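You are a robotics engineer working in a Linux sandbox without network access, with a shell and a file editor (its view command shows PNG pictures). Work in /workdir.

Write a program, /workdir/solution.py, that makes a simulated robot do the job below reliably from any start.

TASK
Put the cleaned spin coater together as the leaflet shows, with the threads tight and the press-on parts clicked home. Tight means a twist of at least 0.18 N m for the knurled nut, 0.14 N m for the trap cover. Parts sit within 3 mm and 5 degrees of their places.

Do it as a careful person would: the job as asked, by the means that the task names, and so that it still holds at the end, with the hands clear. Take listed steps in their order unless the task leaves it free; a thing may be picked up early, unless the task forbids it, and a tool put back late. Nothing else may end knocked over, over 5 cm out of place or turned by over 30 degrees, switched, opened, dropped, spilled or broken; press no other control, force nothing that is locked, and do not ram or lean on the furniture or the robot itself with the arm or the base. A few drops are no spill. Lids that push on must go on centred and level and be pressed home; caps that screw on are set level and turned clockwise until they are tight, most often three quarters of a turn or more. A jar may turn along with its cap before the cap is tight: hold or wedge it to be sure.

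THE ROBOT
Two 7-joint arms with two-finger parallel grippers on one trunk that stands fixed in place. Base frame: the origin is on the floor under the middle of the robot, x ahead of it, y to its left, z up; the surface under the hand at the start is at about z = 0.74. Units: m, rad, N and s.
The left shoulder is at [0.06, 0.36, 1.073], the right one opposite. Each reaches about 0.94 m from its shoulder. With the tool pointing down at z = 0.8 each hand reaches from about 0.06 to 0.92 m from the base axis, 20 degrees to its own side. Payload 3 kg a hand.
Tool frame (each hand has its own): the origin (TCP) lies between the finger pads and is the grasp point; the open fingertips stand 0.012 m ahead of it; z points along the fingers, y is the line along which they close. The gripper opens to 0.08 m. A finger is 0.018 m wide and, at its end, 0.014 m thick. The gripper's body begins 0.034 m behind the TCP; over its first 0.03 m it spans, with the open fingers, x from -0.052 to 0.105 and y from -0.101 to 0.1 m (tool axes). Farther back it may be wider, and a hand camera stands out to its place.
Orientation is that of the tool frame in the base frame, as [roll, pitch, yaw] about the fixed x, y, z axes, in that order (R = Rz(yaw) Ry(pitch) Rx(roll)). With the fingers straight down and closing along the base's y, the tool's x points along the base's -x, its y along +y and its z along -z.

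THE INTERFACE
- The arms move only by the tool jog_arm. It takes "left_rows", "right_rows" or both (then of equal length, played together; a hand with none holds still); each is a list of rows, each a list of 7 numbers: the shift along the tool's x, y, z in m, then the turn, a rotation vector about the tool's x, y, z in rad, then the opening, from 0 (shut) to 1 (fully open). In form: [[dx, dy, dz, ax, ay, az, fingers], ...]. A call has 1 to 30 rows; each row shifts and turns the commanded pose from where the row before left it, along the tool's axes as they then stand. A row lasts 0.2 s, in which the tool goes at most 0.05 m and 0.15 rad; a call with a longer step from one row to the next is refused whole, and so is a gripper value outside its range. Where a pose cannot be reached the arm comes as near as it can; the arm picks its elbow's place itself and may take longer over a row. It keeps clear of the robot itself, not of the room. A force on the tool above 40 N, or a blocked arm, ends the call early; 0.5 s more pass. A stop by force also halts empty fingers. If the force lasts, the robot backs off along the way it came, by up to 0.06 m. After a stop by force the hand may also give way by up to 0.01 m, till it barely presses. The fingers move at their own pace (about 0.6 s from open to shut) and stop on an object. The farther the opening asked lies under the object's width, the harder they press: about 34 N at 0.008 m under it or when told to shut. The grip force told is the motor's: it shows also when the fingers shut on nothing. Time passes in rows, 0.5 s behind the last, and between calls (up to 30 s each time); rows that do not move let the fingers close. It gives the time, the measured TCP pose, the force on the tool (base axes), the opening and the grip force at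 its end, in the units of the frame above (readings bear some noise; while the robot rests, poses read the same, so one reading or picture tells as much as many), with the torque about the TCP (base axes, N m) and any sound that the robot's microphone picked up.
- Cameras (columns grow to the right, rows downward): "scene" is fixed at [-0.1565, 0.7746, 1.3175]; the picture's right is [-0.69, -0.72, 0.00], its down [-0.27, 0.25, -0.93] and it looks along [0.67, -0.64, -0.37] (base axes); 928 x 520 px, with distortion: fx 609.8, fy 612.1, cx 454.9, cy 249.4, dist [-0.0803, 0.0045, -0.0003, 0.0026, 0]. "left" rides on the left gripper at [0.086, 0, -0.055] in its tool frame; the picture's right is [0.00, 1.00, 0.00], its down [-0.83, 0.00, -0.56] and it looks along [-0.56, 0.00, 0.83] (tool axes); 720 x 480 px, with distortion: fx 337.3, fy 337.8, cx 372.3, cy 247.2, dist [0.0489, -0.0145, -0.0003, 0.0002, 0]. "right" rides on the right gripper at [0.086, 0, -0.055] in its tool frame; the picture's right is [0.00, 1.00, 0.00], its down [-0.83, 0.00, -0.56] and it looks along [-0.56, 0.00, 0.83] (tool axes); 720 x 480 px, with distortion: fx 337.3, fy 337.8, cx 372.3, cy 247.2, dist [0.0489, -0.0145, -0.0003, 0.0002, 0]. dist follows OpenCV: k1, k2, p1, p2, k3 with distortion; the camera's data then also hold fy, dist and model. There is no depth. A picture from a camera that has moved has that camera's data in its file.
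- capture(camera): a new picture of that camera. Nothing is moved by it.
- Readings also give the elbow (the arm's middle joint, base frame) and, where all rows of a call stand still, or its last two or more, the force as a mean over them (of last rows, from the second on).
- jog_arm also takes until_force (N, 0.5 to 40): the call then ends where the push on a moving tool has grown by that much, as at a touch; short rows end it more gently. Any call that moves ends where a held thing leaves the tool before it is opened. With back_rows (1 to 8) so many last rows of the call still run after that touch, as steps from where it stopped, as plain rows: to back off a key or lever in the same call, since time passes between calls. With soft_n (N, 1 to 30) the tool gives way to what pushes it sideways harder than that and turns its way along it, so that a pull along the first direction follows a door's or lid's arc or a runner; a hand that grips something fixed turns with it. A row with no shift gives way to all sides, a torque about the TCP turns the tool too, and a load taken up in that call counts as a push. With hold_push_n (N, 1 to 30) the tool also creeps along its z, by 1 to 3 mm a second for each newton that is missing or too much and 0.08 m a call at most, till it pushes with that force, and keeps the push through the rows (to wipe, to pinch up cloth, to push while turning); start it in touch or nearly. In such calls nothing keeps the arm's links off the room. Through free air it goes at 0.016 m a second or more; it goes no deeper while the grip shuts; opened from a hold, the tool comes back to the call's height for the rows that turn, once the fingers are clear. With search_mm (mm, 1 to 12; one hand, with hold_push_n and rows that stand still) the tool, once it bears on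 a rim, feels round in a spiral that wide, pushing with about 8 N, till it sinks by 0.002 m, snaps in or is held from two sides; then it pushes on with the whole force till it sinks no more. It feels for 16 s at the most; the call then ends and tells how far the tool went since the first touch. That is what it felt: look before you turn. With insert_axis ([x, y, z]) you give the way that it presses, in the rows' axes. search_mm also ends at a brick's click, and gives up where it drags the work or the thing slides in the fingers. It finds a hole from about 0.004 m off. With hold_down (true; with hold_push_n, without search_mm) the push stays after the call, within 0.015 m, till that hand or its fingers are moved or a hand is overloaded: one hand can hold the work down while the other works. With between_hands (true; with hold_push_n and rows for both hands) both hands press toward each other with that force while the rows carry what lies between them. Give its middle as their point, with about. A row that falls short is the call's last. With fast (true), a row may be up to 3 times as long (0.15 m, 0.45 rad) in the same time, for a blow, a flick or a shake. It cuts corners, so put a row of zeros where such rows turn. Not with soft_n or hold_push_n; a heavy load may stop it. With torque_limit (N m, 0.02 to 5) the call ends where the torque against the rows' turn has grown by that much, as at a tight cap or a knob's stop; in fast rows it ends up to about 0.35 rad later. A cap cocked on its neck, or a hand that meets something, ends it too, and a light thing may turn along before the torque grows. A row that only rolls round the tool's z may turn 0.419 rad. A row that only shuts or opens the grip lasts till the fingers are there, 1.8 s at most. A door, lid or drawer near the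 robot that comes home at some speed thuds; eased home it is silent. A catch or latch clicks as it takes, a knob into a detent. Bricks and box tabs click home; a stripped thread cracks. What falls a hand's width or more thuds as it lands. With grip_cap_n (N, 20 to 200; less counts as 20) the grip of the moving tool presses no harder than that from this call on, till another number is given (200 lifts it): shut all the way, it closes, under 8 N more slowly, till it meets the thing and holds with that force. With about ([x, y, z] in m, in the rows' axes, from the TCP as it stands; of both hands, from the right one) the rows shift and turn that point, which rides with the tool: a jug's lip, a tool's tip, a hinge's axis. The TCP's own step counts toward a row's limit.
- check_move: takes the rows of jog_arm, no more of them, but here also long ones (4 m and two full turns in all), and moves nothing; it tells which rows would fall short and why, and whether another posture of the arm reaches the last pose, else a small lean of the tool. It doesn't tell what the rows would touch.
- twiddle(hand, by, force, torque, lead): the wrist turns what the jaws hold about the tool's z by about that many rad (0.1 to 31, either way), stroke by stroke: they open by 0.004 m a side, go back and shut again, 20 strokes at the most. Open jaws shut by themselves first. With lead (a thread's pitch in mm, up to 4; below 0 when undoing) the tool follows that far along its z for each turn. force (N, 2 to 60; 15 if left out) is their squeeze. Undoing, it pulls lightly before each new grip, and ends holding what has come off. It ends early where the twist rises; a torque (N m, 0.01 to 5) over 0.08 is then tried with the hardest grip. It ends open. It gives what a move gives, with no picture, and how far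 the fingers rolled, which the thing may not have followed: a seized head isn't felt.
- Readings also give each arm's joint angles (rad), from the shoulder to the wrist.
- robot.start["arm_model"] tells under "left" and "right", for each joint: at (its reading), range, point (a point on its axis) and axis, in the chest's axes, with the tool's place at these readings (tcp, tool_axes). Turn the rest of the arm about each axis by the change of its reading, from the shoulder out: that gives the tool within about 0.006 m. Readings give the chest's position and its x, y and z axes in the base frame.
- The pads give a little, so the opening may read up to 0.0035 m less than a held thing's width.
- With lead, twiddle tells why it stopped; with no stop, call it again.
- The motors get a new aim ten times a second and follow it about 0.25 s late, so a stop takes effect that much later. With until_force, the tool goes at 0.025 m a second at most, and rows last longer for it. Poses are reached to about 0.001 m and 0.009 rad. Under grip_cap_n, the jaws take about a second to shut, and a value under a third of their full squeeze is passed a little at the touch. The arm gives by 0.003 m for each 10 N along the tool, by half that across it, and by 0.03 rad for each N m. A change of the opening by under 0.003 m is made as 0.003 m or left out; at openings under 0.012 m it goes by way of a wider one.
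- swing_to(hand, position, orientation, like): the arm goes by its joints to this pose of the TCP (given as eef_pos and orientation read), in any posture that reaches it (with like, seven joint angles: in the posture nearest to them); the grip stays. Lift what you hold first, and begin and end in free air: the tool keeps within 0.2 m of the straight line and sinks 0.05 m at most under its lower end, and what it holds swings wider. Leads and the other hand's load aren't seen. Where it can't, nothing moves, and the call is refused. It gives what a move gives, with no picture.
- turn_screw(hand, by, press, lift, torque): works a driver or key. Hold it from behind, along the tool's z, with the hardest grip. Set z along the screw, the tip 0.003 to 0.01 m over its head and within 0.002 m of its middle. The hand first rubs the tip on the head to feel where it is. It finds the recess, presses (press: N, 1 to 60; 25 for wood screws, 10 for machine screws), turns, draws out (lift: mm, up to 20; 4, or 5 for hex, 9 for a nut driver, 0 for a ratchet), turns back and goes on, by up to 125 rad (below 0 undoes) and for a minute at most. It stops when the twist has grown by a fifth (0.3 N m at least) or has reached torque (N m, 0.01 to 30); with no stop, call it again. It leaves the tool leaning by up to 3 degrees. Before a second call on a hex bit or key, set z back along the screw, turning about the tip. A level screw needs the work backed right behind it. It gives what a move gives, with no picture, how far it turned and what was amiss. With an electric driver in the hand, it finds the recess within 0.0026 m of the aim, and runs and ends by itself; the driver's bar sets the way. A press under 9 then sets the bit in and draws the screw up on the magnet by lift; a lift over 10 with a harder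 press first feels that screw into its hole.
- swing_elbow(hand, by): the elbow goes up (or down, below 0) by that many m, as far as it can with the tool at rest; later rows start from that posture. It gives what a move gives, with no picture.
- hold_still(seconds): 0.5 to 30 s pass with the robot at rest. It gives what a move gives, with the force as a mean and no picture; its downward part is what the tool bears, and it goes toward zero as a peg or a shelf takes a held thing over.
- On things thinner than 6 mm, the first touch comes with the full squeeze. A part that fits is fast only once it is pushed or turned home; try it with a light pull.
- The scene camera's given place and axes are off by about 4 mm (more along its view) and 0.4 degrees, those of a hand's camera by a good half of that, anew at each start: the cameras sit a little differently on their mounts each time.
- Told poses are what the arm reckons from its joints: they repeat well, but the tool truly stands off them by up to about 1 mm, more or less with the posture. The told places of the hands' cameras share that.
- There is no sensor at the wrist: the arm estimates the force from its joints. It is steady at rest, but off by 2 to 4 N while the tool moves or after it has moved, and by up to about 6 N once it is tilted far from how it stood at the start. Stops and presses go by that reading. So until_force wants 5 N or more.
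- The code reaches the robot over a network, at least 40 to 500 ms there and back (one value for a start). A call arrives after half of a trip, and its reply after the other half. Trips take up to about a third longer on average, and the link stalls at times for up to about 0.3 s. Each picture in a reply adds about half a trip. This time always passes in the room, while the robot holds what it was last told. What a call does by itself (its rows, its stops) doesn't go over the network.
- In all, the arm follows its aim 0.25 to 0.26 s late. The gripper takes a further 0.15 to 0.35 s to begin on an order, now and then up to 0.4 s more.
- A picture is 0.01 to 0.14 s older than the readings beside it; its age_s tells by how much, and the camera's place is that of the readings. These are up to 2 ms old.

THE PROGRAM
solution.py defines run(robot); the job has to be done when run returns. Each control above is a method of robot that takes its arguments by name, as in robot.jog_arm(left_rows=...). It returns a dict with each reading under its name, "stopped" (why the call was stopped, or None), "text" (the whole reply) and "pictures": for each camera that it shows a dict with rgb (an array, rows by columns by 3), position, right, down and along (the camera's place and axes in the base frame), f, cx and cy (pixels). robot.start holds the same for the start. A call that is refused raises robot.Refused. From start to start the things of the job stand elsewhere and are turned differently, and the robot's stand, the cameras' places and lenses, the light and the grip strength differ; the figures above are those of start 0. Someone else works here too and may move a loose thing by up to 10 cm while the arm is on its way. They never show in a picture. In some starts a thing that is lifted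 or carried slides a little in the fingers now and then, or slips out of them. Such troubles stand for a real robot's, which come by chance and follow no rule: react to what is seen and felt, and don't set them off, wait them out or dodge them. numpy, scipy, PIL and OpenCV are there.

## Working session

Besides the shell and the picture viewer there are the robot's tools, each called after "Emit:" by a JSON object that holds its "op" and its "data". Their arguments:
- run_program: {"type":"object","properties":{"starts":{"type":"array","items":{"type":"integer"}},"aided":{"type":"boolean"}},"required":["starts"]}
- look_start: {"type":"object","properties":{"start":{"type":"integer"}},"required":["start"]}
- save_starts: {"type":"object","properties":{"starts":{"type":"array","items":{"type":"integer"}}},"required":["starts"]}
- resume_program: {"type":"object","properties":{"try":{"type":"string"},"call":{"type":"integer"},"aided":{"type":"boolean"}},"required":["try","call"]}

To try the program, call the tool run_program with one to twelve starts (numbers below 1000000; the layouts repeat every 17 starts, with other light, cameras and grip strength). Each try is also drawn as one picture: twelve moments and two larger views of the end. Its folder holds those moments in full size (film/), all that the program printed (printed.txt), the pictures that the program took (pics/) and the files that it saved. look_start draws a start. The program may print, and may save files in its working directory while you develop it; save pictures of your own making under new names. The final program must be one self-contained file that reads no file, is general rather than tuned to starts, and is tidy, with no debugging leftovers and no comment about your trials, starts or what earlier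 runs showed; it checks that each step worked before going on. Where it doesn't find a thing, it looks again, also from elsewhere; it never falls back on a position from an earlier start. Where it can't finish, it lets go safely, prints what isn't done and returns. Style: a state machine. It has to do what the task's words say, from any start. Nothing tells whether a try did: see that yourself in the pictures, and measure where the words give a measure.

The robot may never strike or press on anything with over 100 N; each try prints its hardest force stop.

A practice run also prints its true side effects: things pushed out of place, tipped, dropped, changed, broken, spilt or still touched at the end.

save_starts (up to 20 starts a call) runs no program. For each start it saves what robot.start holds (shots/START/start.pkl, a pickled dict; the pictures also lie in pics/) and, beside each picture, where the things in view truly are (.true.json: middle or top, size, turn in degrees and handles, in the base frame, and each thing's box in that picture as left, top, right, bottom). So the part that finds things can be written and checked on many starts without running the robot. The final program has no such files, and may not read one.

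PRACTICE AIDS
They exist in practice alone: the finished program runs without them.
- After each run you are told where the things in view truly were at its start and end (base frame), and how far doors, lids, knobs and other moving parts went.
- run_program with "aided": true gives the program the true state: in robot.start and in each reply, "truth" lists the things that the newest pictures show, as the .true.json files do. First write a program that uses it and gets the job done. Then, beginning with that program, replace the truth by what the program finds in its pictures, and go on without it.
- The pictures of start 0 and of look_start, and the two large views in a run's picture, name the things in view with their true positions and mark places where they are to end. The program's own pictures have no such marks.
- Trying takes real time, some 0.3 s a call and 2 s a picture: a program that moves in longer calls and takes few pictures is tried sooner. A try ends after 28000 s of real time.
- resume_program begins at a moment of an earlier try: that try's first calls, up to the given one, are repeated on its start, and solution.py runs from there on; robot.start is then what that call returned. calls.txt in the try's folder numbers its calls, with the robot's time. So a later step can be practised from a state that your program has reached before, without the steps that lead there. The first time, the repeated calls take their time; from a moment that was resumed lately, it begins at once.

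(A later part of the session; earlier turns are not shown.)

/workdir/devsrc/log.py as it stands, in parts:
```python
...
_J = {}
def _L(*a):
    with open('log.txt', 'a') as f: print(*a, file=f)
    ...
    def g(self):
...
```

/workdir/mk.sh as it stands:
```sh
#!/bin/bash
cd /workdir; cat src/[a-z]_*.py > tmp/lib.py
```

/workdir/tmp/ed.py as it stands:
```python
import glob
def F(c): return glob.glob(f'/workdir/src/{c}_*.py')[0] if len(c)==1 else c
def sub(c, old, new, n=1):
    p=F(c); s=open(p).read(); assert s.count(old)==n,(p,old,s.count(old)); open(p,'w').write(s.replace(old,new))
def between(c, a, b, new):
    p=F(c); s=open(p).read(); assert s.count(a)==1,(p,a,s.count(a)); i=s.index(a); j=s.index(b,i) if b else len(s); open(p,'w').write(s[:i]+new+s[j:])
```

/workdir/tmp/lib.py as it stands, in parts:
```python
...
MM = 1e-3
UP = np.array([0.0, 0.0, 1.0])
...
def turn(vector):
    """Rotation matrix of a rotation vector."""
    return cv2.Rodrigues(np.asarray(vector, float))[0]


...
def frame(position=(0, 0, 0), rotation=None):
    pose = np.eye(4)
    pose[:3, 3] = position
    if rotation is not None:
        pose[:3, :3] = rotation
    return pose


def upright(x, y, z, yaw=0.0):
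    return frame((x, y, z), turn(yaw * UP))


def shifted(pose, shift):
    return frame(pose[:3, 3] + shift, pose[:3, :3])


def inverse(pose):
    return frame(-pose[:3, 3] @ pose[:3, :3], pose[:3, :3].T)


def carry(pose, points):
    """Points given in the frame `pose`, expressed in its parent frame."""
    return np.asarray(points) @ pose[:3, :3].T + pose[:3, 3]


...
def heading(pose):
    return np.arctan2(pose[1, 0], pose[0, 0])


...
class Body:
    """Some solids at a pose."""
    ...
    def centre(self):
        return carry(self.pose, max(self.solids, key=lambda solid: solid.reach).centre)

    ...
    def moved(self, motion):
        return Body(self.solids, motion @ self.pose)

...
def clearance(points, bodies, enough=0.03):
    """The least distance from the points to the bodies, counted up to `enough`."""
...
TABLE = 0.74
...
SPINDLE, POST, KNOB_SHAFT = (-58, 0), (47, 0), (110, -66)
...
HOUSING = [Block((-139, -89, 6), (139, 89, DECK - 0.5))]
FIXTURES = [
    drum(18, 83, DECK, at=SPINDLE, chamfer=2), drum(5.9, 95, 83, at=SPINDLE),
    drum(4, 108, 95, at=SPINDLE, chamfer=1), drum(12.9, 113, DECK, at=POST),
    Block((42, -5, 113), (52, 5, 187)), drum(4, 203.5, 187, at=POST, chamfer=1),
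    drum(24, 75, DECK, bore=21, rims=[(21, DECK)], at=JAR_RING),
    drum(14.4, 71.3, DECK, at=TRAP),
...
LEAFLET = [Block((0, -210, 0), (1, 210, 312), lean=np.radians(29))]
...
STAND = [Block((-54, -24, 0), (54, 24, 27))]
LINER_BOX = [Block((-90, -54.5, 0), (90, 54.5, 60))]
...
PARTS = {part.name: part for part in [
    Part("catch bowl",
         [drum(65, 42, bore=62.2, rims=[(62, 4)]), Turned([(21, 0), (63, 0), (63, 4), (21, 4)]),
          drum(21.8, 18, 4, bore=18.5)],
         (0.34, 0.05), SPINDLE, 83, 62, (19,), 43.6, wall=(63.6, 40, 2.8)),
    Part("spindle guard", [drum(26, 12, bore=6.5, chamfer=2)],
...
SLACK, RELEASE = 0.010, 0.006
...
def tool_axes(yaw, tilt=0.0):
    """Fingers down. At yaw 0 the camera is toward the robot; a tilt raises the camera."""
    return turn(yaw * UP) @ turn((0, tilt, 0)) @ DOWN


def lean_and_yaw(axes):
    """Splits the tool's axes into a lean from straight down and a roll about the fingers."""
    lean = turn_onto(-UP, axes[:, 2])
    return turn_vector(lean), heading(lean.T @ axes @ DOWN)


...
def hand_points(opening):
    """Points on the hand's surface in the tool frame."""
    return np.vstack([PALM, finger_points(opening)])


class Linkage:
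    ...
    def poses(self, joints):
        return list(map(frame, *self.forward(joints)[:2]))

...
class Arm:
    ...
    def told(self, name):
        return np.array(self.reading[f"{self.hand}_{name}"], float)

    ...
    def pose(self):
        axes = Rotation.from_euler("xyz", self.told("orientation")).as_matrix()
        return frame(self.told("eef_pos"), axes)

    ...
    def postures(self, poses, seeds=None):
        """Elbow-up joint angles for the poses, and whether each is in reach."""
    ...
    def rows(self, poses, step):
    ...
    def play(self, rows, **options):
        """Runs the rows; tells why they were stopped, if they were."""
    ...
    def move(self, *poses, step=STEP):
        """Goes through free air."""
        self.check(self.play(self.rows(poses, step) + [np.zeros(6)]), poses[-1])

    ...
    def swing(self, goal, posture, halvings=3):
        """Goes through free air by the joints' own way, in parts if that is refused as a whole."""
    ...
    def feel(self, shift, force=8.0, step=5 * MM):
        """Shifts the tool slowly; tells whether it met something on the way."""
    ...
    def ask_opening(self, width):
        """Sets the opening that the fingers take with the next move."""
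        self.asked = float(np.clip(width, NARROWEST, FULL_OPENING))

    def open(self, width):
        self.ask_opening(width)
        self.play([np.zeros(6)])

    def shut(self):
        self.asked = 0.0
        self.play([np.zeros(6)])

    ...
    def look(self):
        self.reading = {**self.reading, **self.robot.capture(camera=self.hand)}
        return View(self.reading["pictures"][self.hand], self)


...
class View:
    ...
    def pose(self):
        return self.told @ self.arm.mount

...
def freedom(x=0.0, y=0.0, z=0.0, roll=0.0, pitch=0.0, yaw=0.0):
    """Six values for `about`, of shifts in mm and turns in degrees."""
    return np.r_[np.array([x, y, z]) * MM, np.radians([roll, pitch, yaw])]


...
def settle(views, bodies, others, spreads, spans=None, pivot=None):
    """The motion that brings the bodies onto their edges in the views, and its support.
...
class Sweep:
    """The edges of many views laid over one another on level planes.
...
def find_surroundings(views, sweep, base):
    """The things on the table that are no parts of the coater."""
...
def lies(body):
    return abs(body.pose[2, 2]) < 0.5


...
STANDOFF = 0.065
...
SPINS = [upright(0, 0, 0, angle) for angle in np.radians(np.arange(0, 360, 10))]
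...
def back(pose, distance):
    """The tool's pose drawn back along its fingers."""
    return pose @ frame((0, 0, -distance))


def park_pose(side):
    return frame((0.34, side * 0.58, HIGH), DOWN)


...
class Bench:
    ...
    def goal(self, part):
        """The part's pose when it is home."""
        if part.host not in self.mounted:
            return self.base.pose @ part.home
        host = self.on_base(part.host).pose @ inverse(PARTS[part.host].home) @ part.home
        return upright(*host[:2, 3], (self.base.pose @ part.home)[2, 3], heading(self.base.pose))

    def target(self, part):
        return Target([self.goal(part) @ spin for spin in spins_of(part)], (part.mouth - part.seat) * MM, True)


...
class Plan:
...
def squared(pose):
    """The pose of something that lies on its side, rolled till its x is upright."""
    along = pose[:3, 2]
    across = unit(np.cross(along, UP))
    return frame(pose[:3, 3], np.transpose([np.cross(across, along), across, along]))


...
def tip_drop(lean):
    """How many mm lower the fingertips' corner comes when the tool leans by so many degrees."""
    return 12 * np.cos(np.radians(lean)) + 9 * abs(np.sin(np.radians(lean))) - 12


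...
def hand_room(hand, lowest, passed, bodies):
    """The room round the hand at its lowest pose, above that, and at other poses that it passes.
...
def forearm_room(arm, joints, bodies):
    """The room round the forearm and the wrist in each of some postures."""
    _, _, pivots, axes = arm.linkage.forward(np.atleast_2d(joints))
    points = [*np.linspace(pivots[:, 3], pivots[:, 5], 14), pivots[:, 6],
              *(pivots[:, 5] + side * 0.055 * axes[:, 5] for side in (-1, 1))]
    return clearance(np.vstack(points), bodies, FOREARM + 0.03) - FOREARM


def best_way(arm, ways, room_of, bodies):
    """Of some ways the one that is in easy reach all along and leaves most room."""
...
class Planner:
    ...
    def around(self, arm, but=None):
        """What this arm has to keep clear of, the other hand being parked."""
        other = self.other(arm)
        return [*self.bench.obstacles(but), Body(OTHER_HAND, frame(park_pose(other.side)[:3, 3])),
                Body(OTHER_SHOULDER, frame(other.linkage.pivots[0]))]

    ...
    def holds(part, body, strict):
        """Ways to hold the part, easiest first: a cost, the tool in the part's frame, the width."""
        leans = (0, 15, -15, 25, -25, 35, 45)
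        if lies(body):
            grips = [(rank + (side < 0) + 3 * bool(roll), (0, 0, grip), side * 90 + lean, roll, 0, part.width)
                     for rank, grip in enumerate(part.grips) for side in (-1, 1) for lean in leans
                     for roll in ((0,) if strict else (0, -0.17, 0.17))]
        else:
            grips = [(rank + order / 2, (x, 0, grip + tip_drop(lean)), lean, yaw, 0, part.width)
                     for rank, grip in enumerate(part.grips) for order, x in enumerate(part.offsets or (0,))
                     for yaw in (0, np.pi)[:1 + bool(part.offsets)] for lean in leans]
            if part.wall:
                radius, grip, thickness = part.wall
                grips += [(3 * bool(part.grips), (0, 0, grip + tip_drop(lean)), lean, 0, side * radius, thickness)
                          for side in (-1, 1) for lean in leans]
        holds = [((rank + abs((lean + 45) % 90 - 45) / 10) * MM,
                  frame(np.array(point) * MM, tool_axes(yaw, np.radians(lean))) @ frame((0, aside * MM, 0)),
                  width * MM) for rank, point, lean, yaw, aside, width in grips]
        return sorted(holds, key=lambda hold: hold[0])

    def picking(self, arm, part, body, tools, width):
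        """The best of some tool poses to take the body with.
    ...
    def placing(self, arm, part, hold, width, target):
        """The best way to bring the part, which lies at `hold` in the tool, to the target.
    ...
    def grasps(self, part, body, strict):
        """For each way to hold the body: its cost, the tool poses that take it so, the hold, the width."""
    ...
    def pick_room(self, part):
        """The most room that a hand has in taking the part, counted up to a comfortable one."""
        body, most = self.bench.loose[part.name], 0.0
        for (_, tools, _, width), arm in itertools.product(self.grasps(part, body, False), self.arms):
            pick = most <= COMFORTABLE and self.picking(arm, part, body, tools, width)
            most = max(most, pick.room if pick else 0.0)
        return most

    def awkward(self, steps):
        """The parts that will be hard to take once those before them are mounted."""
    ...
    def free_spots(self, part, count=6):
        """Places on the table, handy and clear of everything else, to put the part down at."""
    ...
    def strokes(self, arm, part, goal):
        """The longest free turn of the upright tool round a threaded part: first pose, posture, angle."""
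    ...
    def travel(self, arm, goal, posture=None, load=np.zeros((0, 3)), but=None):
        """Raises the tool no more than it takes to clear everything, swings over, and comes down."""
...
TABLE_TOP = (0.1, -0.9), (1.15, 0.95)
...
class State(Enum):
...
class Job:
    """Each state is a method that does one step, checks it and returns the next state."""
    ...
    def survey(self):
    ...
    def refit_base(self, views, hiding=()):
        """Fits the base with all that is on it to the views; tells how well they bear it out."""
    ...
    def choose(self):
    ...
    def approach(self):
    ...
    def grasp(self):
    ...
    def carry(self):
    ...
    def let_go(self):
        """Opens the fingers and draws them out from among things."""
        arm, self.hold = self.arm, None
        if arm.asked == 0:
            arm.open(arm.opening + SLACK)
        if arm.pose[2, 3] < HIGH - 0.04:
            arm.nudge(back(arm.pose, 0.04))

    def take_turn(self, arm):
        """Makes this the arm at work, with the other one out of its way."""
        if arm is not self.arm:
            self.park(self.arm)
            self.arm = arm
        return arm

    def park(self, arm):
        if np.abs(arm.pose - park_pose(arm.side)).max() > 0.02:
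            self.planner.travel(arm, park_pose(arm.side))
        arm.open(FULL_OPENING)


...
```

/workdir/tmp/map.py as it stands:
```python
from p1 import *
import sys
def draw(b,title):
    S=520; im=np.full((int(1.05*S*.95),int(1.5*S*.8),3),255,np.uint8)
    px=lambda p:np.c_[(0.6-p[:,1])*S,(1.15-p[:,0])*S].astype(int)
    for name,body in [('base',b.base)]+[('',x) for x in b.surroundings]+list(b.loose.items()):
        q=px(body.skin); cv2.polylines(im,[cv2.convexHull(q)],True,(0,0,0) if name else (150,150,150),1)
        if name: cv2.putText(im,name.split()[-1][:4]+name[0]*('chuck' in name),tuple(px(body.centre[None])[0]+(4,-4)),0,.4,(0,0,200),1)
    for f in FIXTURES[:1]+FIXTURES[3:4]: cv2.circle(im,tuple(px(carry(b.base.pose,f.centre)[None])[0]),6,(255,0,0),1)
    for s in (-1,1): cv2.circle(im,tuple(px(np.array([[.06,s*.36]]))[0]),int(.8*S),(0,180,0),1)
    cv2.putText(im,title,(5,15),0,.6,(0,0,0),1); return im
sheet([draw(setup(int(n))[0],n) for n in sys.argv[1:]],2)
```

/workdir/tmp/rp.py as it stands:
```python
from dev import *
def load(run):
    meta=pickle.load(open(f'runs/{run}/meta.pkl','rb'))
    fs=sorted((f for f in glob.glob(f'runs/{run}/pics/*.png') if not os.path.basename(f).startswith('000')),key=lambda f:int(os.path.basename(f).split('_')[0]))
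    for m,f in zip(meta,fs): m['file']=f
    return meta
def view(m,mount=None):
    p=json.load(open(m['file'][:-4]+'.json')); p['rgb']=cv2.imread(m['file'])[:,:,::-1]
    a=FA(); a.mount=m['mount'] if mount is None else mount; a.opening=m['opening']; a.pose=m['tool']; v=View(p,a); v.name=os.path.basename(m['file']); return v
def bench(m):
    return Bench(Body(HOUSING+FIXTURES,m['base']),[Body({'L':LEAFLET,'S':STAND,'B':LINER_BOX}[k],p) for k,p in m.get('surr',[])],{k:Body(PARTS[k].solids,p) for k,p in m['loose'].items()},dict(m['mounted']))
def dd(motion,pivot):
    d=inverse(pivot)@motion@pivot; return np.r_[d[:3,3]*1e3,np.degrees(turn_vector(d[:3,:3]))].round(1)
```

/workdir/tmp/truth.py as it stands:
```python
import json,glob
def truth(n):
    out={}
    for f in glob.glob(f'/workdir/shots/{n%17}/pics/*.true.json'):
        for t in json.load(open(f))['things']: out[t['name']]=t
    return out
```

```bash
cd /workdir
cat > tmp/mkl2.py <<'EOF'
from rp import *
L=pickle.load(open('tmp/layouts.pkl','rb'))
for r,n in (('017_start36',2),('017_start39',5),('017_start41',7)):
    M=load(r); m=next(m for m in M if m['state']=='approach'); mt={x['hand']:x['mount'] for x in M[:32]}
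    vs=[view(x,mt[x['hand']]) for x in M[:18]]; b=bench(m); s=find_surroundings(vs,Sweep(vs,*TABLE_TOP),b.base)
    L[n]=(m['base'],[({id(LEAFLET):'L',id(STAND):'S',id(LINER_BOX):'B'}[id(x.solids)],x.pose) for x in s],m['loose']); print(n,len(s))
pickle.dump(L,open('tmp/layouts.pkl','wb')); print(sorted(L))
EOF
python tmp/mkl2.py; python tmp/map.py 2 5 7 11 14 16; ls runs/018_start60 runs/006_start9 | head -30
```

```text
2 3
5 3
7 3
[0, 1, 2, 3, 4, 5, 6, 7, 8, 10, 11, 12, 13, 14, 15, 16]
runs/006_start9:
calls.txt
film
film.png
pics
printed.txt
solution.py

runs/018_start60:
calls.txt
film
film.png
log.txt
pics
printed.txt
solution.py
```

View /workdir/tmp/a.png

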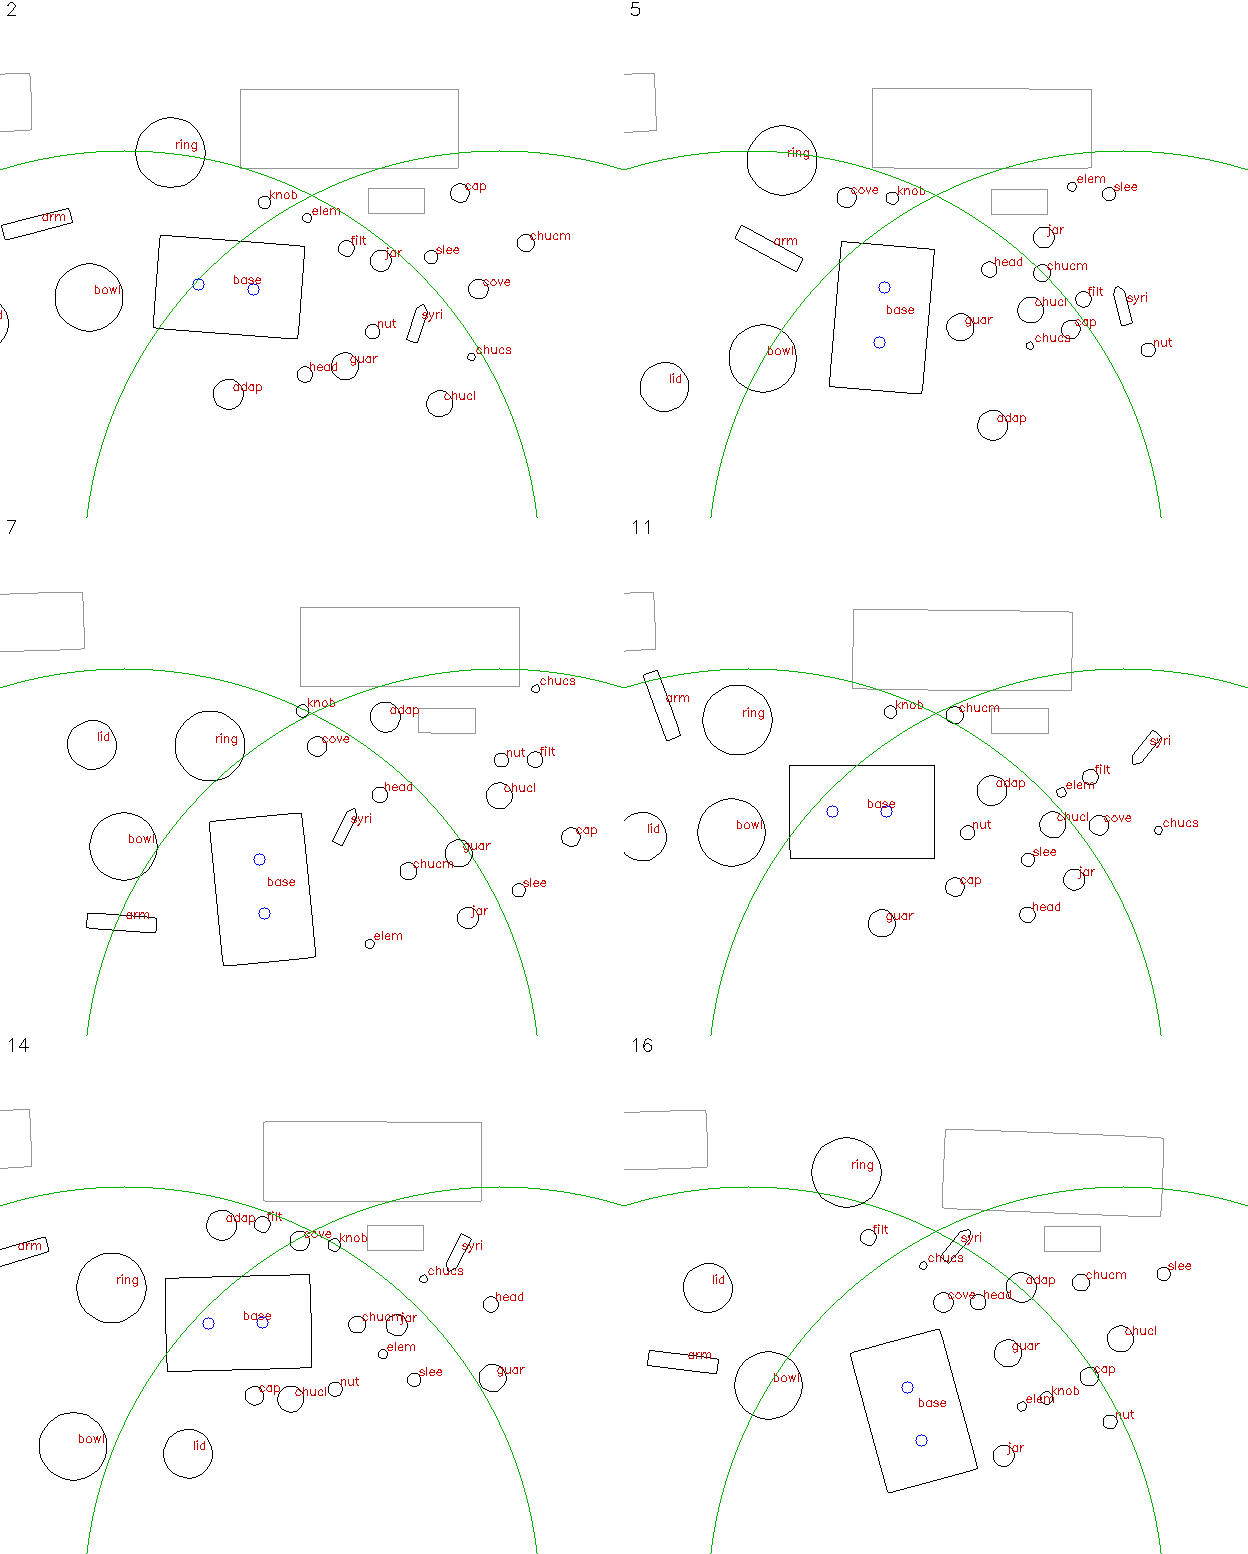

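```bash
cd /workdir; cat > tmp/p1.py <<'EOF'
from dev import *
import sys
class R: pass
def setup(n):
    r=R(); r.start=pickle.load(open(f'shots/{n}/start.pkl','rb')); j=Job(r)
    Bp,O,F=pickle.load(open('tmp/layouts.pkl','rb'))[n]; b=j.bench
    b.base=Body(HOUSING+FIXTURES,Bp); b.surroundings=[Body({'L':LEAFLET,'S':STAND,'B':LINER_BOX}[k],p) for k,p in O]; b.loose={k:Body(PARTS[k].solids,p) for k,p in F.items()}
    if n==4: b.loose['syringe filter'].pose[2,3]+=.004
    setup.job=j
    return b,j.arms,j.planner
short=lambda k:k.split()[-1][:4]+k[0]*('chuck' in k)
def simulate(j):
    b,pl,arms=j.bench,j.planner,j.arms; t=time.time()
    j.awkward=pl.awkward(j.steps); out=['AWK%s'%[(short(p.name),round(float(pl.pick_room(p))*1e3,1)) for p in j.awkward]]
    while j.steps:
        t1=time.time()
        try: st=j.choose()
        except Setback: st=None
        part=j.part; k=part.name; s=short(k); t1=time.time()-t1; p=j.plan
        if st is None: out.append(s+':NONE'+'<%.0fs>'%t1)
        else:
            j.arm=p.arm; tool=p.pick.poses[0]; pose=b.loose[k].pose; pose=squared(pose) if lies(b.loose[k]) else pose
            hold=inverse(tool)@pose; w=pl.placing(p.arm,part,hold,p.width,p.target); tl=round(np.degrees(np.arcsin(tool[2,0])))
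            x='%s%s'%(p.arm.hand[0].upper(),('%+d'%tl if tl else '')+('w' if p.width<.005 else ''))
            low=min(p.pick.room,w.room if w else 0)<.0045
            if low: x+='(%.0f,%.0f)'%(p.pick.room*1e3,w.room*1e3 if w else -1)
            if part.pitch: x+=str([round(float(q[2]),1) if q else 0 for q in (pl.strokes(a,part,b.goal(part)) for a in arms)])
            if 'resist' in k and w: x+='u%d'%np.degrees(np.arctan2(w.poses[0][2,0],-w.poses[0][2,2]))
            if t1>8: x+='<%.0fs>'%t1
            if len(x)>4 or abs(tl)>25: out.append(s+':'+x)
            if not p.target.final:
                b.loose[k]=Body(part.solids,w.poses[0]@hold); out.append(s+'->%s'%b.loose[k].centre[:2]); j.awkward.discard(part); continue
        del b.loose[k]; b.mounted[k]=part.home; j.steps.pop(0)
    return '%.0fs '%(time.time()-t)+' '.join(out)
if __name__=='__main__':
  for n in (map(int,sys.argv[1:]) if sys.argv[1:] else sorted(pickle.load(open('tmp/layouts.pkl','rb')))):
    setup(n); print(n,simulate(setup.job),flush=True)
EOF
cd tmp; python - <<'EOF'
from ed import *
sub('g',"leans = (0, 15, -15, 25, -25, 35, 45)","leans = (0, 8, -8, 15, -15, 25, -25, 35, 45)")
EOF
cd ..; ./mk.sh; (python tmp/p1.py 0 2 5 7 11) > tmp/p1a.txt 2>&1 & (python tmp/p1.py 14 16 1 4 6 12) > tmp/p1b.txt 2>&1; wait; cat tmp/p1a.txt tmp/p1b.txt
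```

```text
0 70s AWK[('arm', 5.0), ('chucm', 0.0)] arm:L-8(3,7) arm->[0.42 0.12] cove:R[0, 2.2] chucm:NONE<13s> nut:R[4.7, 4.7] syri:R+8u98
2 27s AWK[] cove:R[0.8, 2.2] slee:R+8(7,4) nut:L[4.7, 4.7]
5 27s AWK[] cove:L[1.3, 2.2] nut:R[4.7, 4.7]
7 35s AWK[] cove:R[0.9, 2.2] nut:R[4.7, 4.7] syri:L+15u105
11 30s AWK[] cove:R[0.8, 2.2] slee:R+25<10s> nut:R[4.7, 4.7]
14 33s AWK[] cove:R[0.9, 2.2] slee:R+25<10s> nut:L[4.7, 4.7]
16 29s AWK[] cove:L[2.2, 0.9] nut:L[4.7, 4.7]
1 29s AWK[] cove:L[2.0, 0] nut:L[4.7, 4.7]
4 36s AWK[] cove:L[0.9, 2.2] slee:R+25<10s> nut:R-8[4.7, 4.7]
6 35s AWK[] ring:L+15w jar:L+45 cove:L+35[2.1, 0] chucm->[ 0.4  -0.08] nut:L[4.7, 4.7]
12 127s AWK[] cove:R[1.3, 2.2] nut:L[4.7, 4.7] syri:R+8(4,7)u7<93s> syri->[ 0.38 -0.26]
```

```bash
cd /workdir; cat > tmp/d0.py <<'EOF'
from p1 import *
b,arms,pl=setup(int(sys.argv[1])); part=PARTS[sys.argv[2]]; body=b.loose[part.name]; print(body.pose[:3,3], 'in base', (inverse(b.base.pose)@body.pose)[:3,3])
names={id(x):k for k,x in b.loose.items()}
for cost,tools,hold,width in pl.grasps(part,body,False):
    for arm in arms:
        ways=np.array([(tool, shifted(tool, 0.06 * UP), back(tool, STANDOFF)) for tool in tools])
        q,ok=arm.postures(ways[:,0]); bodies=pl.around(arm,part.name); hand=hand_points(width+SLACK); res=[]
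        for i in np.flatnonzero(ok):
            r=[clearance(carry(ways[i,0],hand),[x]) for x in bodies]; k=int(np.argmin(r))
            passed=[back(ways[i,0],.02),back(ways[i,0],.04),*ways[i,1:]]
            res.append((round(float(r[k])*1e3,1),i*10,names.get(id(bodies[k]),k),round(float(hand_room(hand,ways[i,0],passed,bodies))*1e3,1),round(float(forearm_room(arm,q[i],bodies))*1e3),round(float(q[i,3]),2)))
        if res: print(arm.hand[0],'tilt %.0f z %.0f'%(np.degrees(np.arcsin(tools[0][2,0])),(tools[0][2,3]-T)*1e3),len(res),[tuple(map(lambda v:v if isinstance(v,str) else float(v),x)) for x in sorted(res,key=lambda x:-x[0])[:2]])
EOF
python tmp/d0.py 0 'medium chuck'
```

```text
[ 0.8  -0.06  0.74] in base [0.08 0.14 0.  ]
r tilt 8 z 23 10 [(-6.0, 180.0, 0.0, -6.0, -51.0, 0.99), (-6.6, 160.0, 0.0, -6.6, -53.0, 0.94)]
r tilt -8 z 23 16 [(-8.5, 40.0, 0.0, -8.5, -37.0, 1.0), (-8.5, 50.0, 0.0, -8.5, -33.0, 0.98)]
r tilt 15 z 24 13 [(-9.5, 180.0, 0.0, -9.5, -50.0, 1.16), (-9.9, 160.0, 0.0, -9.9, -60.0, 1.09)]
r tilt -15 z 24 17 [(-10.9, 50.0, 0.0, -10.9, -33.0, 1.14), (-10.9, 60.0, 0.0, -10.9, -26.0, 1.1)]
r tilt 8 z 27 11 [(-3.0, 160.0, 0.0, -3.0, -49.0, 0.94), (-3.0, 170.0, 0.0, -3.0, -49.0, 0.97)]
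r tilt -8 z 27 17 [(-4.5, 50.0, 0.0, -4.5, -30.0, 0.98), (-4.5, 60.0, 0.0, -4.5, -26.0, 0.96)]
l tilt 25 z 25 5 [(-12.9, 180.0, 0.0, -12.9, -41.0, 0.7), (-13.1, 160.0, 0.0, -13.1, -38.0, 0.84)]
r tilt 25 z 25 14 [(-12.9, 180.0, 0.0, -12.9, -25.0, 1.31), (-13.1, 160.0, 0.0, -13.1, -36.0, 1.22)]
l tilt -25 z 25 7 [(-15.5, 300.0, 0.0, -15.5, -50.0, 0.69), (-21.4, 310.0, 0.0, -21.4, -53.0, 0.79)]
r tilt -25 z 25 17 [(-15.5, 40.0, 0.0, -15.5, -29.0, 1.32), (-15.5, 50.0, 0.0, -15.5, -26.0, 1.29)]
r tilt 15 z 28 13 [(-6.9, 120.0, 0.0, -6.9, -45.0, 0.72), (-6.9, 130.0, 0.0, -6.9, -55.0, 0.87)]
r tilt -15 z 28 17 [(-6.9, 50.0, 0.0, -6.9, -31.0, 1.15), (-6.9, 60.0, 0.0, -6.9, -24.0, 1.11)]
l tilt 35 z 25 6 [(-14.4, 180.0, 0.0, -14.4, -27.0, 0.93), (-14.5, 160.0, 0.0, -14.5, -27.0, 1.02)]
r tilt 35 z 25 15 [(-14.4, 180.0, 0.0, -14.4, -24.0, 1.4), (-14.5, 160.0, 0.0, -14.5, -27.0, 1.3)]
l tilt 25 z 29 5 [(-11.5, 140.0, 0.0, -11.5, -49.0, 0.85), (-11.5, 150.0, 0.0, -11.5, -43.0, 0.87)]
r tilt 25 z 29 14 [(-11.5, 120.0, 0.0, -11.5, -39.0, 0.73), (-11.5, 130.0, 0.0, -11.5, -48.0, 0.93)]
l tilt -25 z 29 7 [(-14.5, 300.0, 0.0, -14.5, -50.0, 0.71), (-22.0, 310.0, 0.0, -22.0, -52.0, 0.81)]
r tilt -25 z 29 17 [(-11.5, 50.0, 0.0, -11.5, -24.0, 1.3), (-11.5, 60.0, 0.0, -11.5, -17.0, 1.25)]
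l tilt 45 z 25 9 [(-10.6, 160.0, 0.0, -10.6, -44.0, 1.09), (-10.8, 190.0, 0.0, -10.8, -44.0, 0.92)]
r tilt 45 z 25 15 [(-10.6, 160.0, 0.0, -10.6, -44.0, 1.33), (-10.8, 190.0, 0.0, -10.8, -45.0, 1.46)]
l tilt 35 z 29 6 [(-14.4, 180.0, 0.0, -14.4, -27.0, 0.94), (-14.5, 160.0, 0.0, -14.5, -24.0, 1.04)]
r tilt 35 z 29 15 [(-13.9, 280.0, 0.0, -13.9, 8.0, 0.79), (-14.4, 180.0, 0.0, -14.4, -22.0, 1.41)]
l tilt 45 z 29 9 [(-14.0, 160.0, 0.0, -14.0, -40.0, 1.1), (-14.0, 180.0, 0.0, -14.0, -33.0, 1.03)]
r tilt 45 z 29 15 [(-14.0, 160.0, 0.0, -14.0, -40.0, 1.34), (-14.0, 180.0, 0.0, -14.0, -33.0, 1.45)]
```

```bash
cd /workdir; cat mkdev.sh; cat tmp/lg.sh; cat > devsrc/x1.py <<'EOF'

def _boot(robot):
    j = Job(robot); st = State.SURVEY
    while st is not State.CHOOSE: st = getattr(j, st.name.lower())()
    _J['state'] = 'survey'
    return j
def _drag(j):
    b, pl = j.bench, j.planner; arm = j.take_turn(j.arms[1])
    bodies, hand = pl.around(arm), hand_points(.046); best = None
    for lean in (0, 8, -8, 15, -15, 25):
        tools = [b.base.pose @ frame(np.array([*SPINDLE, 0]) * MM) @ s @ frame((0, 0, (79.5 + tip_drop(lean)) * MM), tool_axes(0, np.radians(lean))) for s in SPINS]
        ways = [(t, shifted(t, (-.1, .02, 0)), back(t, STANDOFF)) for t in tools]
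        w = best_way(arm, ways, lambda way: hand_room(hand, way[0], [back(way[0], .02), back(way[0], .04), way[2]], bodies), [x for x in bodies if x is not b.base])
        if w and forearm_room(arm, w.posture, bodies) > .005 and (not best or w.merit - abs(lean) * 1e-4 > best[0]): best = (w.merit - abs(lean) * 1e-4, w, lean)
    _, w, lean = best; _L('drag', lean, w.room, w.posture, np.degrees(lean_and_yaw(w.poses[0][:3, :3])[1]))
    arm.ask_opening(.046); pl.travel(arm, w.poses[-1], w.posture); j.refit_base([arm.look()])
    arm.move(back(w.poses[0], .03), step=.02); arm.feel((w.poses[0] - arm.pose)[:3, 3]); arm.shut(); _L('op', arm.opening, arm.told('ft_force'))
    for k in range(6):
        p0 = arm.pose; r = arm.play(arm.rows([shifted(arm.pose, (-.02, .004, 0))], .005), until_force=35)
        _L(k, (arm.pose - p0)[:3, 3] * 1e3, arm.told('ft_force'), arm.told('torque') * 10, arm.opening * 1e3)
        if r: break
        b.base = b.base.moved(frame((arm.pose - p0)[:3, 3] * (1, 1, 0)))
    arm.open(.046); arm.move(back(arm.pose, .05), step=.02); v = arm.look()
    m, s = settle([v], [b.base], [], freedom(2, 2, .5, yaw=2), freedom(6, 6, yaw=8), frame(carry(b.base.pose, np.array([*SPINDLE, 0]) * MM))); b.base = b.base.moved(m)
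    _L(b.base.pose[:3, 3] * 1e3, np.degrees(heading(b.base.pose)), s)
    j.park(arm)
def _hands(j):
    L, R = j.arms; pl = j.planner; H = np.array([.45, 0, 1.12])
    def ax(z, x): z = np.array(z, float); x = np.array(x, float); return np.transpose([x, np.cross(z, x), z])
    for tag, al, ar, gap0 in (('opposite crossed', ax((0, -1, 0), (0, 0, 1)), ax((0, 1, 0), (1, 0, 0)), .02), ('right angle', ax((0, -1, 0), (0, 0, 1)) , ax((1, 0, 0), (0, -1, 0)), .03)):
        poses = frame(H + (0, gap0 / 2, 0), al), frame(H - (0, gap0 / 2, 0), ar)
        if tag == 'right angle':
            rot = turn((0, 0, np.pi / 4)); poses = frame(H + rot @ (0, gap0, 0), rot @ al), frame(H, rot @ ar)
        for a, p in zip(j.arms, poses):
            (q,), (ok,) = a.postures([back(p, .07)]); _L(tag, a.hand, ok, q)
            a.ask_opening(.03)
            try: a.swing(back(p, .07), q)
            except Setback as e: _L('swing', e)
        for d in (.04, .02, .01, 0):
            for a, p in zip(j.arms, poses):
                a.play(a.rows([back(p, d)], .01), until_force=10)
                _L(tag, a.hand, d, (inverse(back(p, d)) @ a.pose)[:3, 3] * 1e3, a.told('joint angles'), a.reading['text'][:160] if np.linalg.norm((inverse(back(p, d)) @ a.pose)[:3, 3]) > .003 else '')
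        L.look(); R.look(); j.robot.capture(camera='scene')
        for a, p in zip(j.arms, poses): a.play(a.rows([back(p, .12)], .02))
    for a in j.arms:
        (q,), _ = a.postures([park_pose(a.side)]); a.swing(park_pose(a.side), q)
def _topple(j):
    b, pl = j.bench, j.planner
    for name in ('small chuck', 'medium chuck', 'large chuck', 'speed knob', 'waste jar', 'bronze element', 'trap cover', 'post sleeve', 'knurled nut', 'syringe filter', 'syringe head', 'vent cap'):
        part = j.part = PARTS[name]; body = b.loose[name]; done = False
        for cost, tools, hold, width in sorted(pl.grasps(part, body, False), key=lambda g: -g[1][0][2, 0]):
            if tools[0][2, 0] < .5: break
            for arm in j.arms:
                pick = pl.picking(arm, part, body, tools, width)
                if not pick or pick.room < .004: continue
                for spot in pl.free_spots(part):
                    want = [upright(*spot, TABLE + .1) @ s @ frame(rotation=tool_axes(0, np.radians(-42))) for s in SPINS]
                    bodies, hand = pl.around(arm, name), hand_points(width + .02)
                    low = carry(want[0], np.vstack([hand, Body(part.solids, hold).skin]))[:, 2].min()
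                    want = [shifted(t, (TABLE + .004 - low) * UP) for t in want]
                    w = best_way(arm, [(t, shifted(t, .06 * UP)) for t in want], lambda way: hand_room(hand, way[0], [way[1]], bodies), bodies)
                    if w: break
                if not w: continue
                try:
                    j.plan = Plan(0, arm, pick, width, None)
                    if j.approach() is not State.GRASP: continue
                    j.grasp(); pl.travel(arm, w.poses[1], w.posture, Body(part.solids, hold).skin, name); arm.move(w.poses[0], step=.02)
                    j.hold = None; arm.open(width + .02); arm.move(w.poses[1]); b.loose[name] = Body(part.solids, upright(*spot, TABLE)); _L('toppled', name, spot, 'from', (w.poses[0][2, 3] - TABLE) * 1e3)
                except Setback as e: _L('FAILED', name, e); j.let_go()
                done = True; break
            if done: break
    j.surveys = 0; j.survey(); j.park(j.arm)
def run(robot):
    j = _boot(robot)
    try:
        if j.bench.base.pose[0, 3] > .8: _drag(j)
        elif j.bench.base.pose[0, 3] > .5: _topple(j)
        else: _hands(j)
    except Exception: _L(_tb.format_exc())
    _pickle.dump(_J.get('meta'), open('meta.pkl', 'wb'))
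EOF
./mkdev.sh devsrc/x1.py && python -c "import solution"
```

```text
#!/bin/bash
cd /workdir; ./mk.sh; cat tmp/lib.py devsrc/log.py "$@" > solution.py; python3 -c "import ast;ast.parse(open('solution.py').read())"
#!/bin/bash
# lg.sh RUN pattern [after] [before] : compact log view
sed 's/deg \[[-0. ]*\]//; s/(\(left\|right\) hand)//; s/; the c.*$//; s/until_force/uf/; s/torque_limit/tl/; s/the torque grew by the amount asked/TQ/; s/  */ /g' runs/$1/log.txt | grep --no-group-separator -E -B${4:-0} -A${3:-0} "$2" | cut -c1-${W:-170}
```

Emit:
{"op": "run_program", "data": {"starts": [3,9,16,4], "aided": true}}

```text
start 3: the program ran to its end; ended at 188 s after 118 calls; force stops 0; side effects: none; picture: runs/020_start3/film.png
truly, at the start (base frame, m): coater base middle [0.856, -0.218, 0.842], turned -15.0 degrees; catch bowl middle [0.466, -0.179, 0.761], turned 89.0 degrees; spindle guard middle [0.61, -0.014, 0.746], turned -78.0 degrees; fragment adapter middle [0.843, 0.033, 0.745], turned 43.0 degrees; splash ring middle [0.53, -0.331, 0.759], turned 90.0 degrees; coater lid middle [0.693, -0.416, 0.753], turned -100.0 degrees; post sleeve middle [0.681, 0.268, 0.769], turned 11.0 degrees; dispense arm middle [0.49, -0.452, 0.748], turned -23.0 degrees; syringe filter middle [0.684, -0.042, 0.762], turned 40.0 degrees; bronze element middle [0.605, 0.097, 0.752], turned 94.0 degrees; waste jar middle [0.69, 0.414, 0.765], turned 0.0 degrees; medium chuck middle [0.748, 0.367, 0.751], turned -77.0 degrees; small chuck middle [0.612, 0.302, 0.751], turned -176.0 degrees; large chuck middle [0.482, -0.056, 0.751], turned -39.0 degrees; knurled nut middle [0.603, 0.242, 0.748], turned 135.0 degrees; resist syringe middle [0.527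, 0.085, 0.751], turned 170.0 degrees
truly, at the end (base frame, m): coater base middle [0.802, -0.202, 0.842], turned -17.0 degrees; catch bowl middle [0.466, -0.179, 0.761], turned 89.0 degrees; spindle guard middle [0.61, -0.014, 0.746], turned -78.0 degrees; fragment adapter middle [0.843, 0.033, 0.745], turned 43.0 degrees; splash ring middle [0.53, -0.331, 0.759], turned 90.0 degrees; coater lid middle [0.693, -0.416, 0.753], turned -100.0 degrees; post sleeve middle [0.681, 0.268, 0.769], turned 11.0 degrees; dispense arm middle [0.49, -0.452, 0.748], turned -23.0 degrees; syringe filter middle [0.684, -0.042, 0.762], turned 40.0 degrees; bronze element middle [0.605, 0.097, 0.752], turned 94.0 degrees; waste jar middle [0.69, 0.414, 0.765], turned 0.0 degrees; medium chuck middle [0.748, 0.367, 0.751], turned -77.0 degrees; small chuck middle [0.612, 0.302, 0.751], turned -176.0 degrees; large chuck middle [0.482, -0.056, 0.751], turned -39.0 degrees; knurled nut middle [0.603, 0.242, 0.748], turned 135.0 degrees; resist syringe middle [0.527, 0.085, 0.751], turned 170.0 degrees

start 9: the program ran to its end; ended at 579 s after 331 calls; force stops 0; side effects: none; picture: runs/020_start9/film.png
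truly, at the start (base frame, m): coater base middle [0.578, 0.143, 0.842], turned -87.0 degrees; catch bowl middle [0.555, 0.381, 0.761], turned -90.0 degrees; spindle guard middle [0.377, 0.192, 0.746], turned -5.0 degrees; fragment adapter middle [0.688, -0.367, 0.745], turned -125.0 degrees; splash ring middle [0.781, 0.348, 0.759], turned -104.0 degrees; coater lid middle [0.594, 0.547, 0.753], turned -77.0 degrees; post sleeve middle [0.449, -0.076, 0.769], turned -3.0 degrees; dispense arm middle [0.422, 0.325, 0.748], turned 62.0 degrees; syringe filter middle [0.774, -0.287, 0.762], turned -78.0 degrees; bronze element middle [0.376, -0.32, 0.752], turned 34.0 degrees; waste jar middle [0.531, -0.07, 0.765], turned -52.0 degrees; medium chuck middle [0.425, 0.022, 0.751], turned -135.0 degrees; small chuck middle [0.506, -0.351, 0.751], turned -126.0 degrees; large chuck middle [0.481, -0.173, 0.751], turned 30.0 degrees; knurled nut middle [0.626, -0.189, 0.748], turned -175.0 degrees; resist syringe middle [0.669, -0.209, 0.751], turned 87.0 degrees
truly, at the end (base frame, m):

start 16: the program ran to its end; ended at 237 s after 142 calls; force stops 0; side effects: none; picture: runs/020_start16/film.png
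truly, at the start (base frame, m): coater base middle [0.43, 0.042, 0.842], turned 15.0 degrees; catch bowl middle [0.479, 0.322, 0.761], turned 87.0 degrees; spindle guard middle [0.54, -0.139, 0.746], turned 29.0 degrees; fragment adapter middle [0.667, -0.164, 0.745], turned -100.0 degrees; splash ring middle [0.888, 0.172, 0.759], turned 104.0 degrees; coater lid middle [0.666, 0.438, 0.753], turned -56.0 degrees; post sleeve middle [0.692, -0.437, 0.769], turned 103.0 degrees; dispense arm middle [0.523, 0.486, 0.748], turned -97.0 degrees; syringe filter middle [0.763, 0.129, 0.762], turned -43.0 degrees; bronze element middle [0.438, -0.165, 0.752], turned 58.0 degrees; waste jar middle [0.343, -0.13, 0.765], turned 123.0 degrees; medium chuck middle [0.675, -0.278, 0.751], turned -76.0 degrees; small chuck middle [0.708, 0.024, 0.751], turned 16.0 degrees; large chuck middle [0.567, -0.355, 0.751], turned 4.0 degrees; knurled nut middle [0.408, -0.334, 0.748], turned -57.0 degrees; resist syringe middle [0.748, -0.04, 0.751], turned -40.0 degrees
truly, at the end (base frame, m): coater base middle [0.43, 0.042, 0.842], turned 15.0 degrees; catch bowl middle [0.479, 0.322, 0.761], turned 87.0 degrees; spindle guard middle [0.54, -0.139, 0.746], turned 29.0 degrees; fragment adapter middle [0.667, -0.164, 0.745], turned -100.0 degrees; splash ring middle [0.888, 0.172, 0.759], turned 104.0 degrees; coater lid middle [0.666, 0.438, 0.753], turned -56.0 degrees; post sleeve middle [0.692, -0.437, 0.769], turned 103.0 degrees; dispense arm middle [0.523, 0.486, 0.748], turned -97.0 degrees; syringe filter middle [0.763, 0.129, 0.762], turned -43.0 degrees; bronze element middle [0.438, -0.165, 0.752], turned 58.0 degrees; waste jar middle [0.343, -0.13, 0.765], turned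 123.0 degrees; medium chuck middle [0.675, -0.278, 0.751], turned -76.0 degrees; small chuck middle [0.708, 0.024, 0.751], turned 16.0 degrees; large chuck middle [0.567, -0.355, 0.751], turned 4.0 degrees; knurled nut middle [0.408, -0.334, 0.748], turned -57.0 degrees; resist syringe middle [0.748, -0.04, 0.751], turned -40.0 degrees
solution.py:1873: UserWarning: Gimbal lock detected. Setting third angle to zero since it is not possible to uniquely determine all angles.
  try: a.swing(back(p, .07), q)
solution.py:518: UserWarning: Gimbal lock detected. Setting third angle to zero since it is not possible to uniquely determine all angles.
  self.swing(goal, posture, halvings - 1)

start 4: the program ran to its end; ended at 633 s after 360 calls; force stops 0; side effects: none; picture: runs/020_start4/film.png
truly, at the start (base frame, m): coater base middle [0.585, 0.091, 0.842], turned -90.0 degrees; catch bowl middle [0.522, 0.338, 0.761], turned -80.0 degrees; spindle guard middle [0.668, -0.196, 0.746], turned -84.0 degrees; fragment adapter middle [0.76, 0.099, 0.745], turned 75.0 degrees; splash ring middle [0.833, 0.272, 0.759], turned -107.0 degrees; coater lid middle [0.591, 0.567, 0.753], turned -155.0 degrees; post sleeve middle [0.422, 0.015, 0.769], turned 135.0 degrees; dispense arm middle [0.803, 0.457, 0.748], turned 164.0 degrees; syringe filter middle [0.781, -0.136, 0.766], turned -96.0 degrees; bronze element middle [0.723, -0.071, 0.752], turned -19.0 degrees; waste jar middle [0.597, -0.267, 0.765], turned -76.0 degrees; medium chuck middle [0.448, 0.126, 0.751], turned -51.0 degrees; small chuck middle [0.37, -0.199, 0.751], turned 50.0 degrees; large chuck middle [0.554, -0.143, 0.751], turned 88.0 degrees; knurled nut middle [0.638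, -0.099, 0.748], turned 111.0 degrees; resist syringe middle [0.558, -0.341, 0.751], turned -31.0 degrees
truly, at the end (base frame, m):
```

```bash
cd /workdir; W=220 tmp/lg.sh 020_start3 '^drag' 22; W=260 tmp/lg.sh 020_start16 '^(opposite|right angle|swing|Trace)' 0;  tmp/lg.sh 020_start9 '^(toppled|FAILED|Trace)'; tmp/lg.sh 020_start4 '^(toppled|FAILED|Trace)'
```

```text
drag 0 0.0050703272886018485 [ 0.2 0.9 -0. 1.2 0. 1. -0.4] 35.28835413270585
 fit refit_base d [ 1.1 -0.9 0.3] deg [0. 0. 0.1] sup 0.69 n 875
 play {'uf': 8.0} 7 F [ 0.1 -0.2 -0.4] Mz 0.00 op 45.9 
op 0.0357 [-0.9 -2.1 -0.1]
 play {'uf': 35} 5 F [20.8 -4.8 -1.9] Mz 0.07 op 35.7 
0 [-14. 0.2 -0.5] [20.8 -4.8 -1.9] [-0.9 -2. 0.7] 35.7
 play {'uf': 35} 5 F [17.7 -8.1 -1.2] Mz 0.01 op 35.7 
1 [-21. 3.1 -1. ] [17.7 -8.1 -1.2] [ 1.4 -0.3 0.1] 35.7
 play {'uf': 35} 5 F [19.3 -8.3 -4. ] Mz -0.14 op 35.4 
2 [-20.2 2.9 -1. ] [19.3 -8.3 -4. ] [ 0. 0. -1.4] 35.4
 play {'uf': 35} 5 F [-1.4 -0.3 -1.7] Mz -0.02 op 0.0 row 5 : the held thing left the tool
3 [-24.9 6.7 3.3] [-1.4 -0.3 -1.7] [-0.1 -0.7 -0.2] 0.0
 fit _drag d [-0.9 6.8 0.4] deg [ 0. 0. -0.8] sup 0.36 n 771
[ 799.2 -205.7 740.8] -15.407246592766473 0.3622111028583835
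opposite crossed left True [ 0.4 -0.2 -0.2 2.6 1.7 1.4 0.8]
opposite crossed right False [ 0.4 -0.2 -0.2 2.6 1.7 1.4 -3.4]
opposite crossed left 0.04 [-0.1 0.7 0.5] [ 0.5 -0.2 -0.1 2.6 1.8 1.3 0.8] 
opposite crossed right 0.04 [ 0. -0.4 -0.4] [ 1.9 -1.4 -1.4 2.7 0.5 0.1 -3.4] 
opposite crossed left 0.02 [-0.3 0. -1. ] [ 0.5 -0.2 -0.1 2.5 1.8 1.3 0.7] 
opposite crossed right 0.02 [-0.5 -0.1 0.1] [ 2. -1.5 -1.4 2.7 0.5 0.1 -3.4] 
opposite crossed left 0.01 [ 0.2 -0.6 0.8] [ 0.5 -0.2 -0.1 2.5 1.8 1.3 0.7] 
opposite crossed right 0.01 [0.2 0.8 0.5] [ 2. -1.5 -1.4 2.6 0.5 0.1 -3.4] 
opposite crossed left 0 [ 0.1 0.2 -0.5] [ 0.5 -0.2 -0.1 2.5 1.9 1.3 0.7] 
opposite crossed right 0 [-0.1 -0.2 -0.8] [ 2.1 -1.5 -1.4 2.6 0.5 0. -3.4] 
right angle left False [ 1.2 -0.3 -0.5 3. -0.1 -0.5 -3.3]
swing it found no way there; nothing moved
right angle right False [ 1.2 -0.2 -0.5 3. -0.1 -0.5 -1.7]
swing it found no way there; nothing moved
right angle left 0.04 [-84.8 -40.1 -13.4] [ 0.8 -0.2 -0.2 3. 0. -0.6 -2.8] clock: 218.7
right angle right 0.04 [ 19.1 66.7 -27.7] [ 1.4 -0.3 -0.7 2.9 -0. -0.6 -1.8] clock: 220.4
right angle left 0.02 [-80.7 -39. -32.6] [ 0.8 -0.3 -0.2 3. 0. -0.6 -2.8] clock: 221.3
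right angle right 0.02 [ 18.7 64.7 -47. ] [ 1.4 -0.3 -0.8 2.9 0. -0.6 -1.9] clock: 222.3
right angle left 0.01 [-77.8 -38.3 -42. ] [ 0.8 -0.3 -0.2 3. 0. -0.6 -2.8] clock: 223.2
right angle right 0.01 [ 19.4 62.9 -56.3] [ 1.4 -0.3 -0.8 2.9 0. -0.6 -1.9] clock: 224.2
right angle left 0 [-74.3 -37. -50.7] [ 0.8 -0.3 -0.1 3. 0. -0.6 -2.8] clock: 225.2
right angle right 0 [ 18.7 61.8 -65.7] [ 1.4 -0.3 -0.8 2.9 0. -0.6 -1.9] clock: 226.1
toppled small chuck [ 0.5 -0.4] from 42.89860255939249
toppled medium chuck [0.4 0. ] from 42.89860255939249
toppled large chuck [ 0.5 -0.2] from 42.89860255939249
toppled waste jar [ 0.4 -0.1] from 42.89860255939249
FAILED bronze element something is in the fingers' way
toppled trap cover [ 0.6 -0.3] from 42.89860255939249
toppled post sleeve [ 0.5 -0.1] from 42.89860255939249
toppled knurled nut [ 0.4 -0. ] from 42.89860255939249
toppled syringe filter [ 0.6 -0.2] from 42.89860255939249
toppled syringe head [ 0.7 -0.1] from 42.89860255939249
toppled vent cap [ 0.6 -0.1] from 42.89860255939249
toppled small chuck [ 0.4 -0.3] from 42.89860255939249
toppled medium chuck [0.4 0.1] from 42.89860255939249
toppled large chuck [ 0.4 -0.4] from 42.89860255939249
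toppled speed knob [0.4 0.3] from 42.89860255939249
toppled waste jar [0.7 0.4] from 42.89860255939249
toppled bronze element [ 0.7 -0.3] from 42.89860255939249
FAILED trap cover stopped in row 5 : the held thing left the tool
FAILED post sleeve stopped in row 5 : the held thing left the tool
toppled knurled nut [ 0.5 -0.1] from 42.89860255939249
toppled syringe filter [ 0.6 -0.1] from 42.89860255939249
FAILED syringe head stopped in row 5 : the held thing left the tool
toppled vent cap [ 0.4 -0.2] from 42.89860255939249
```

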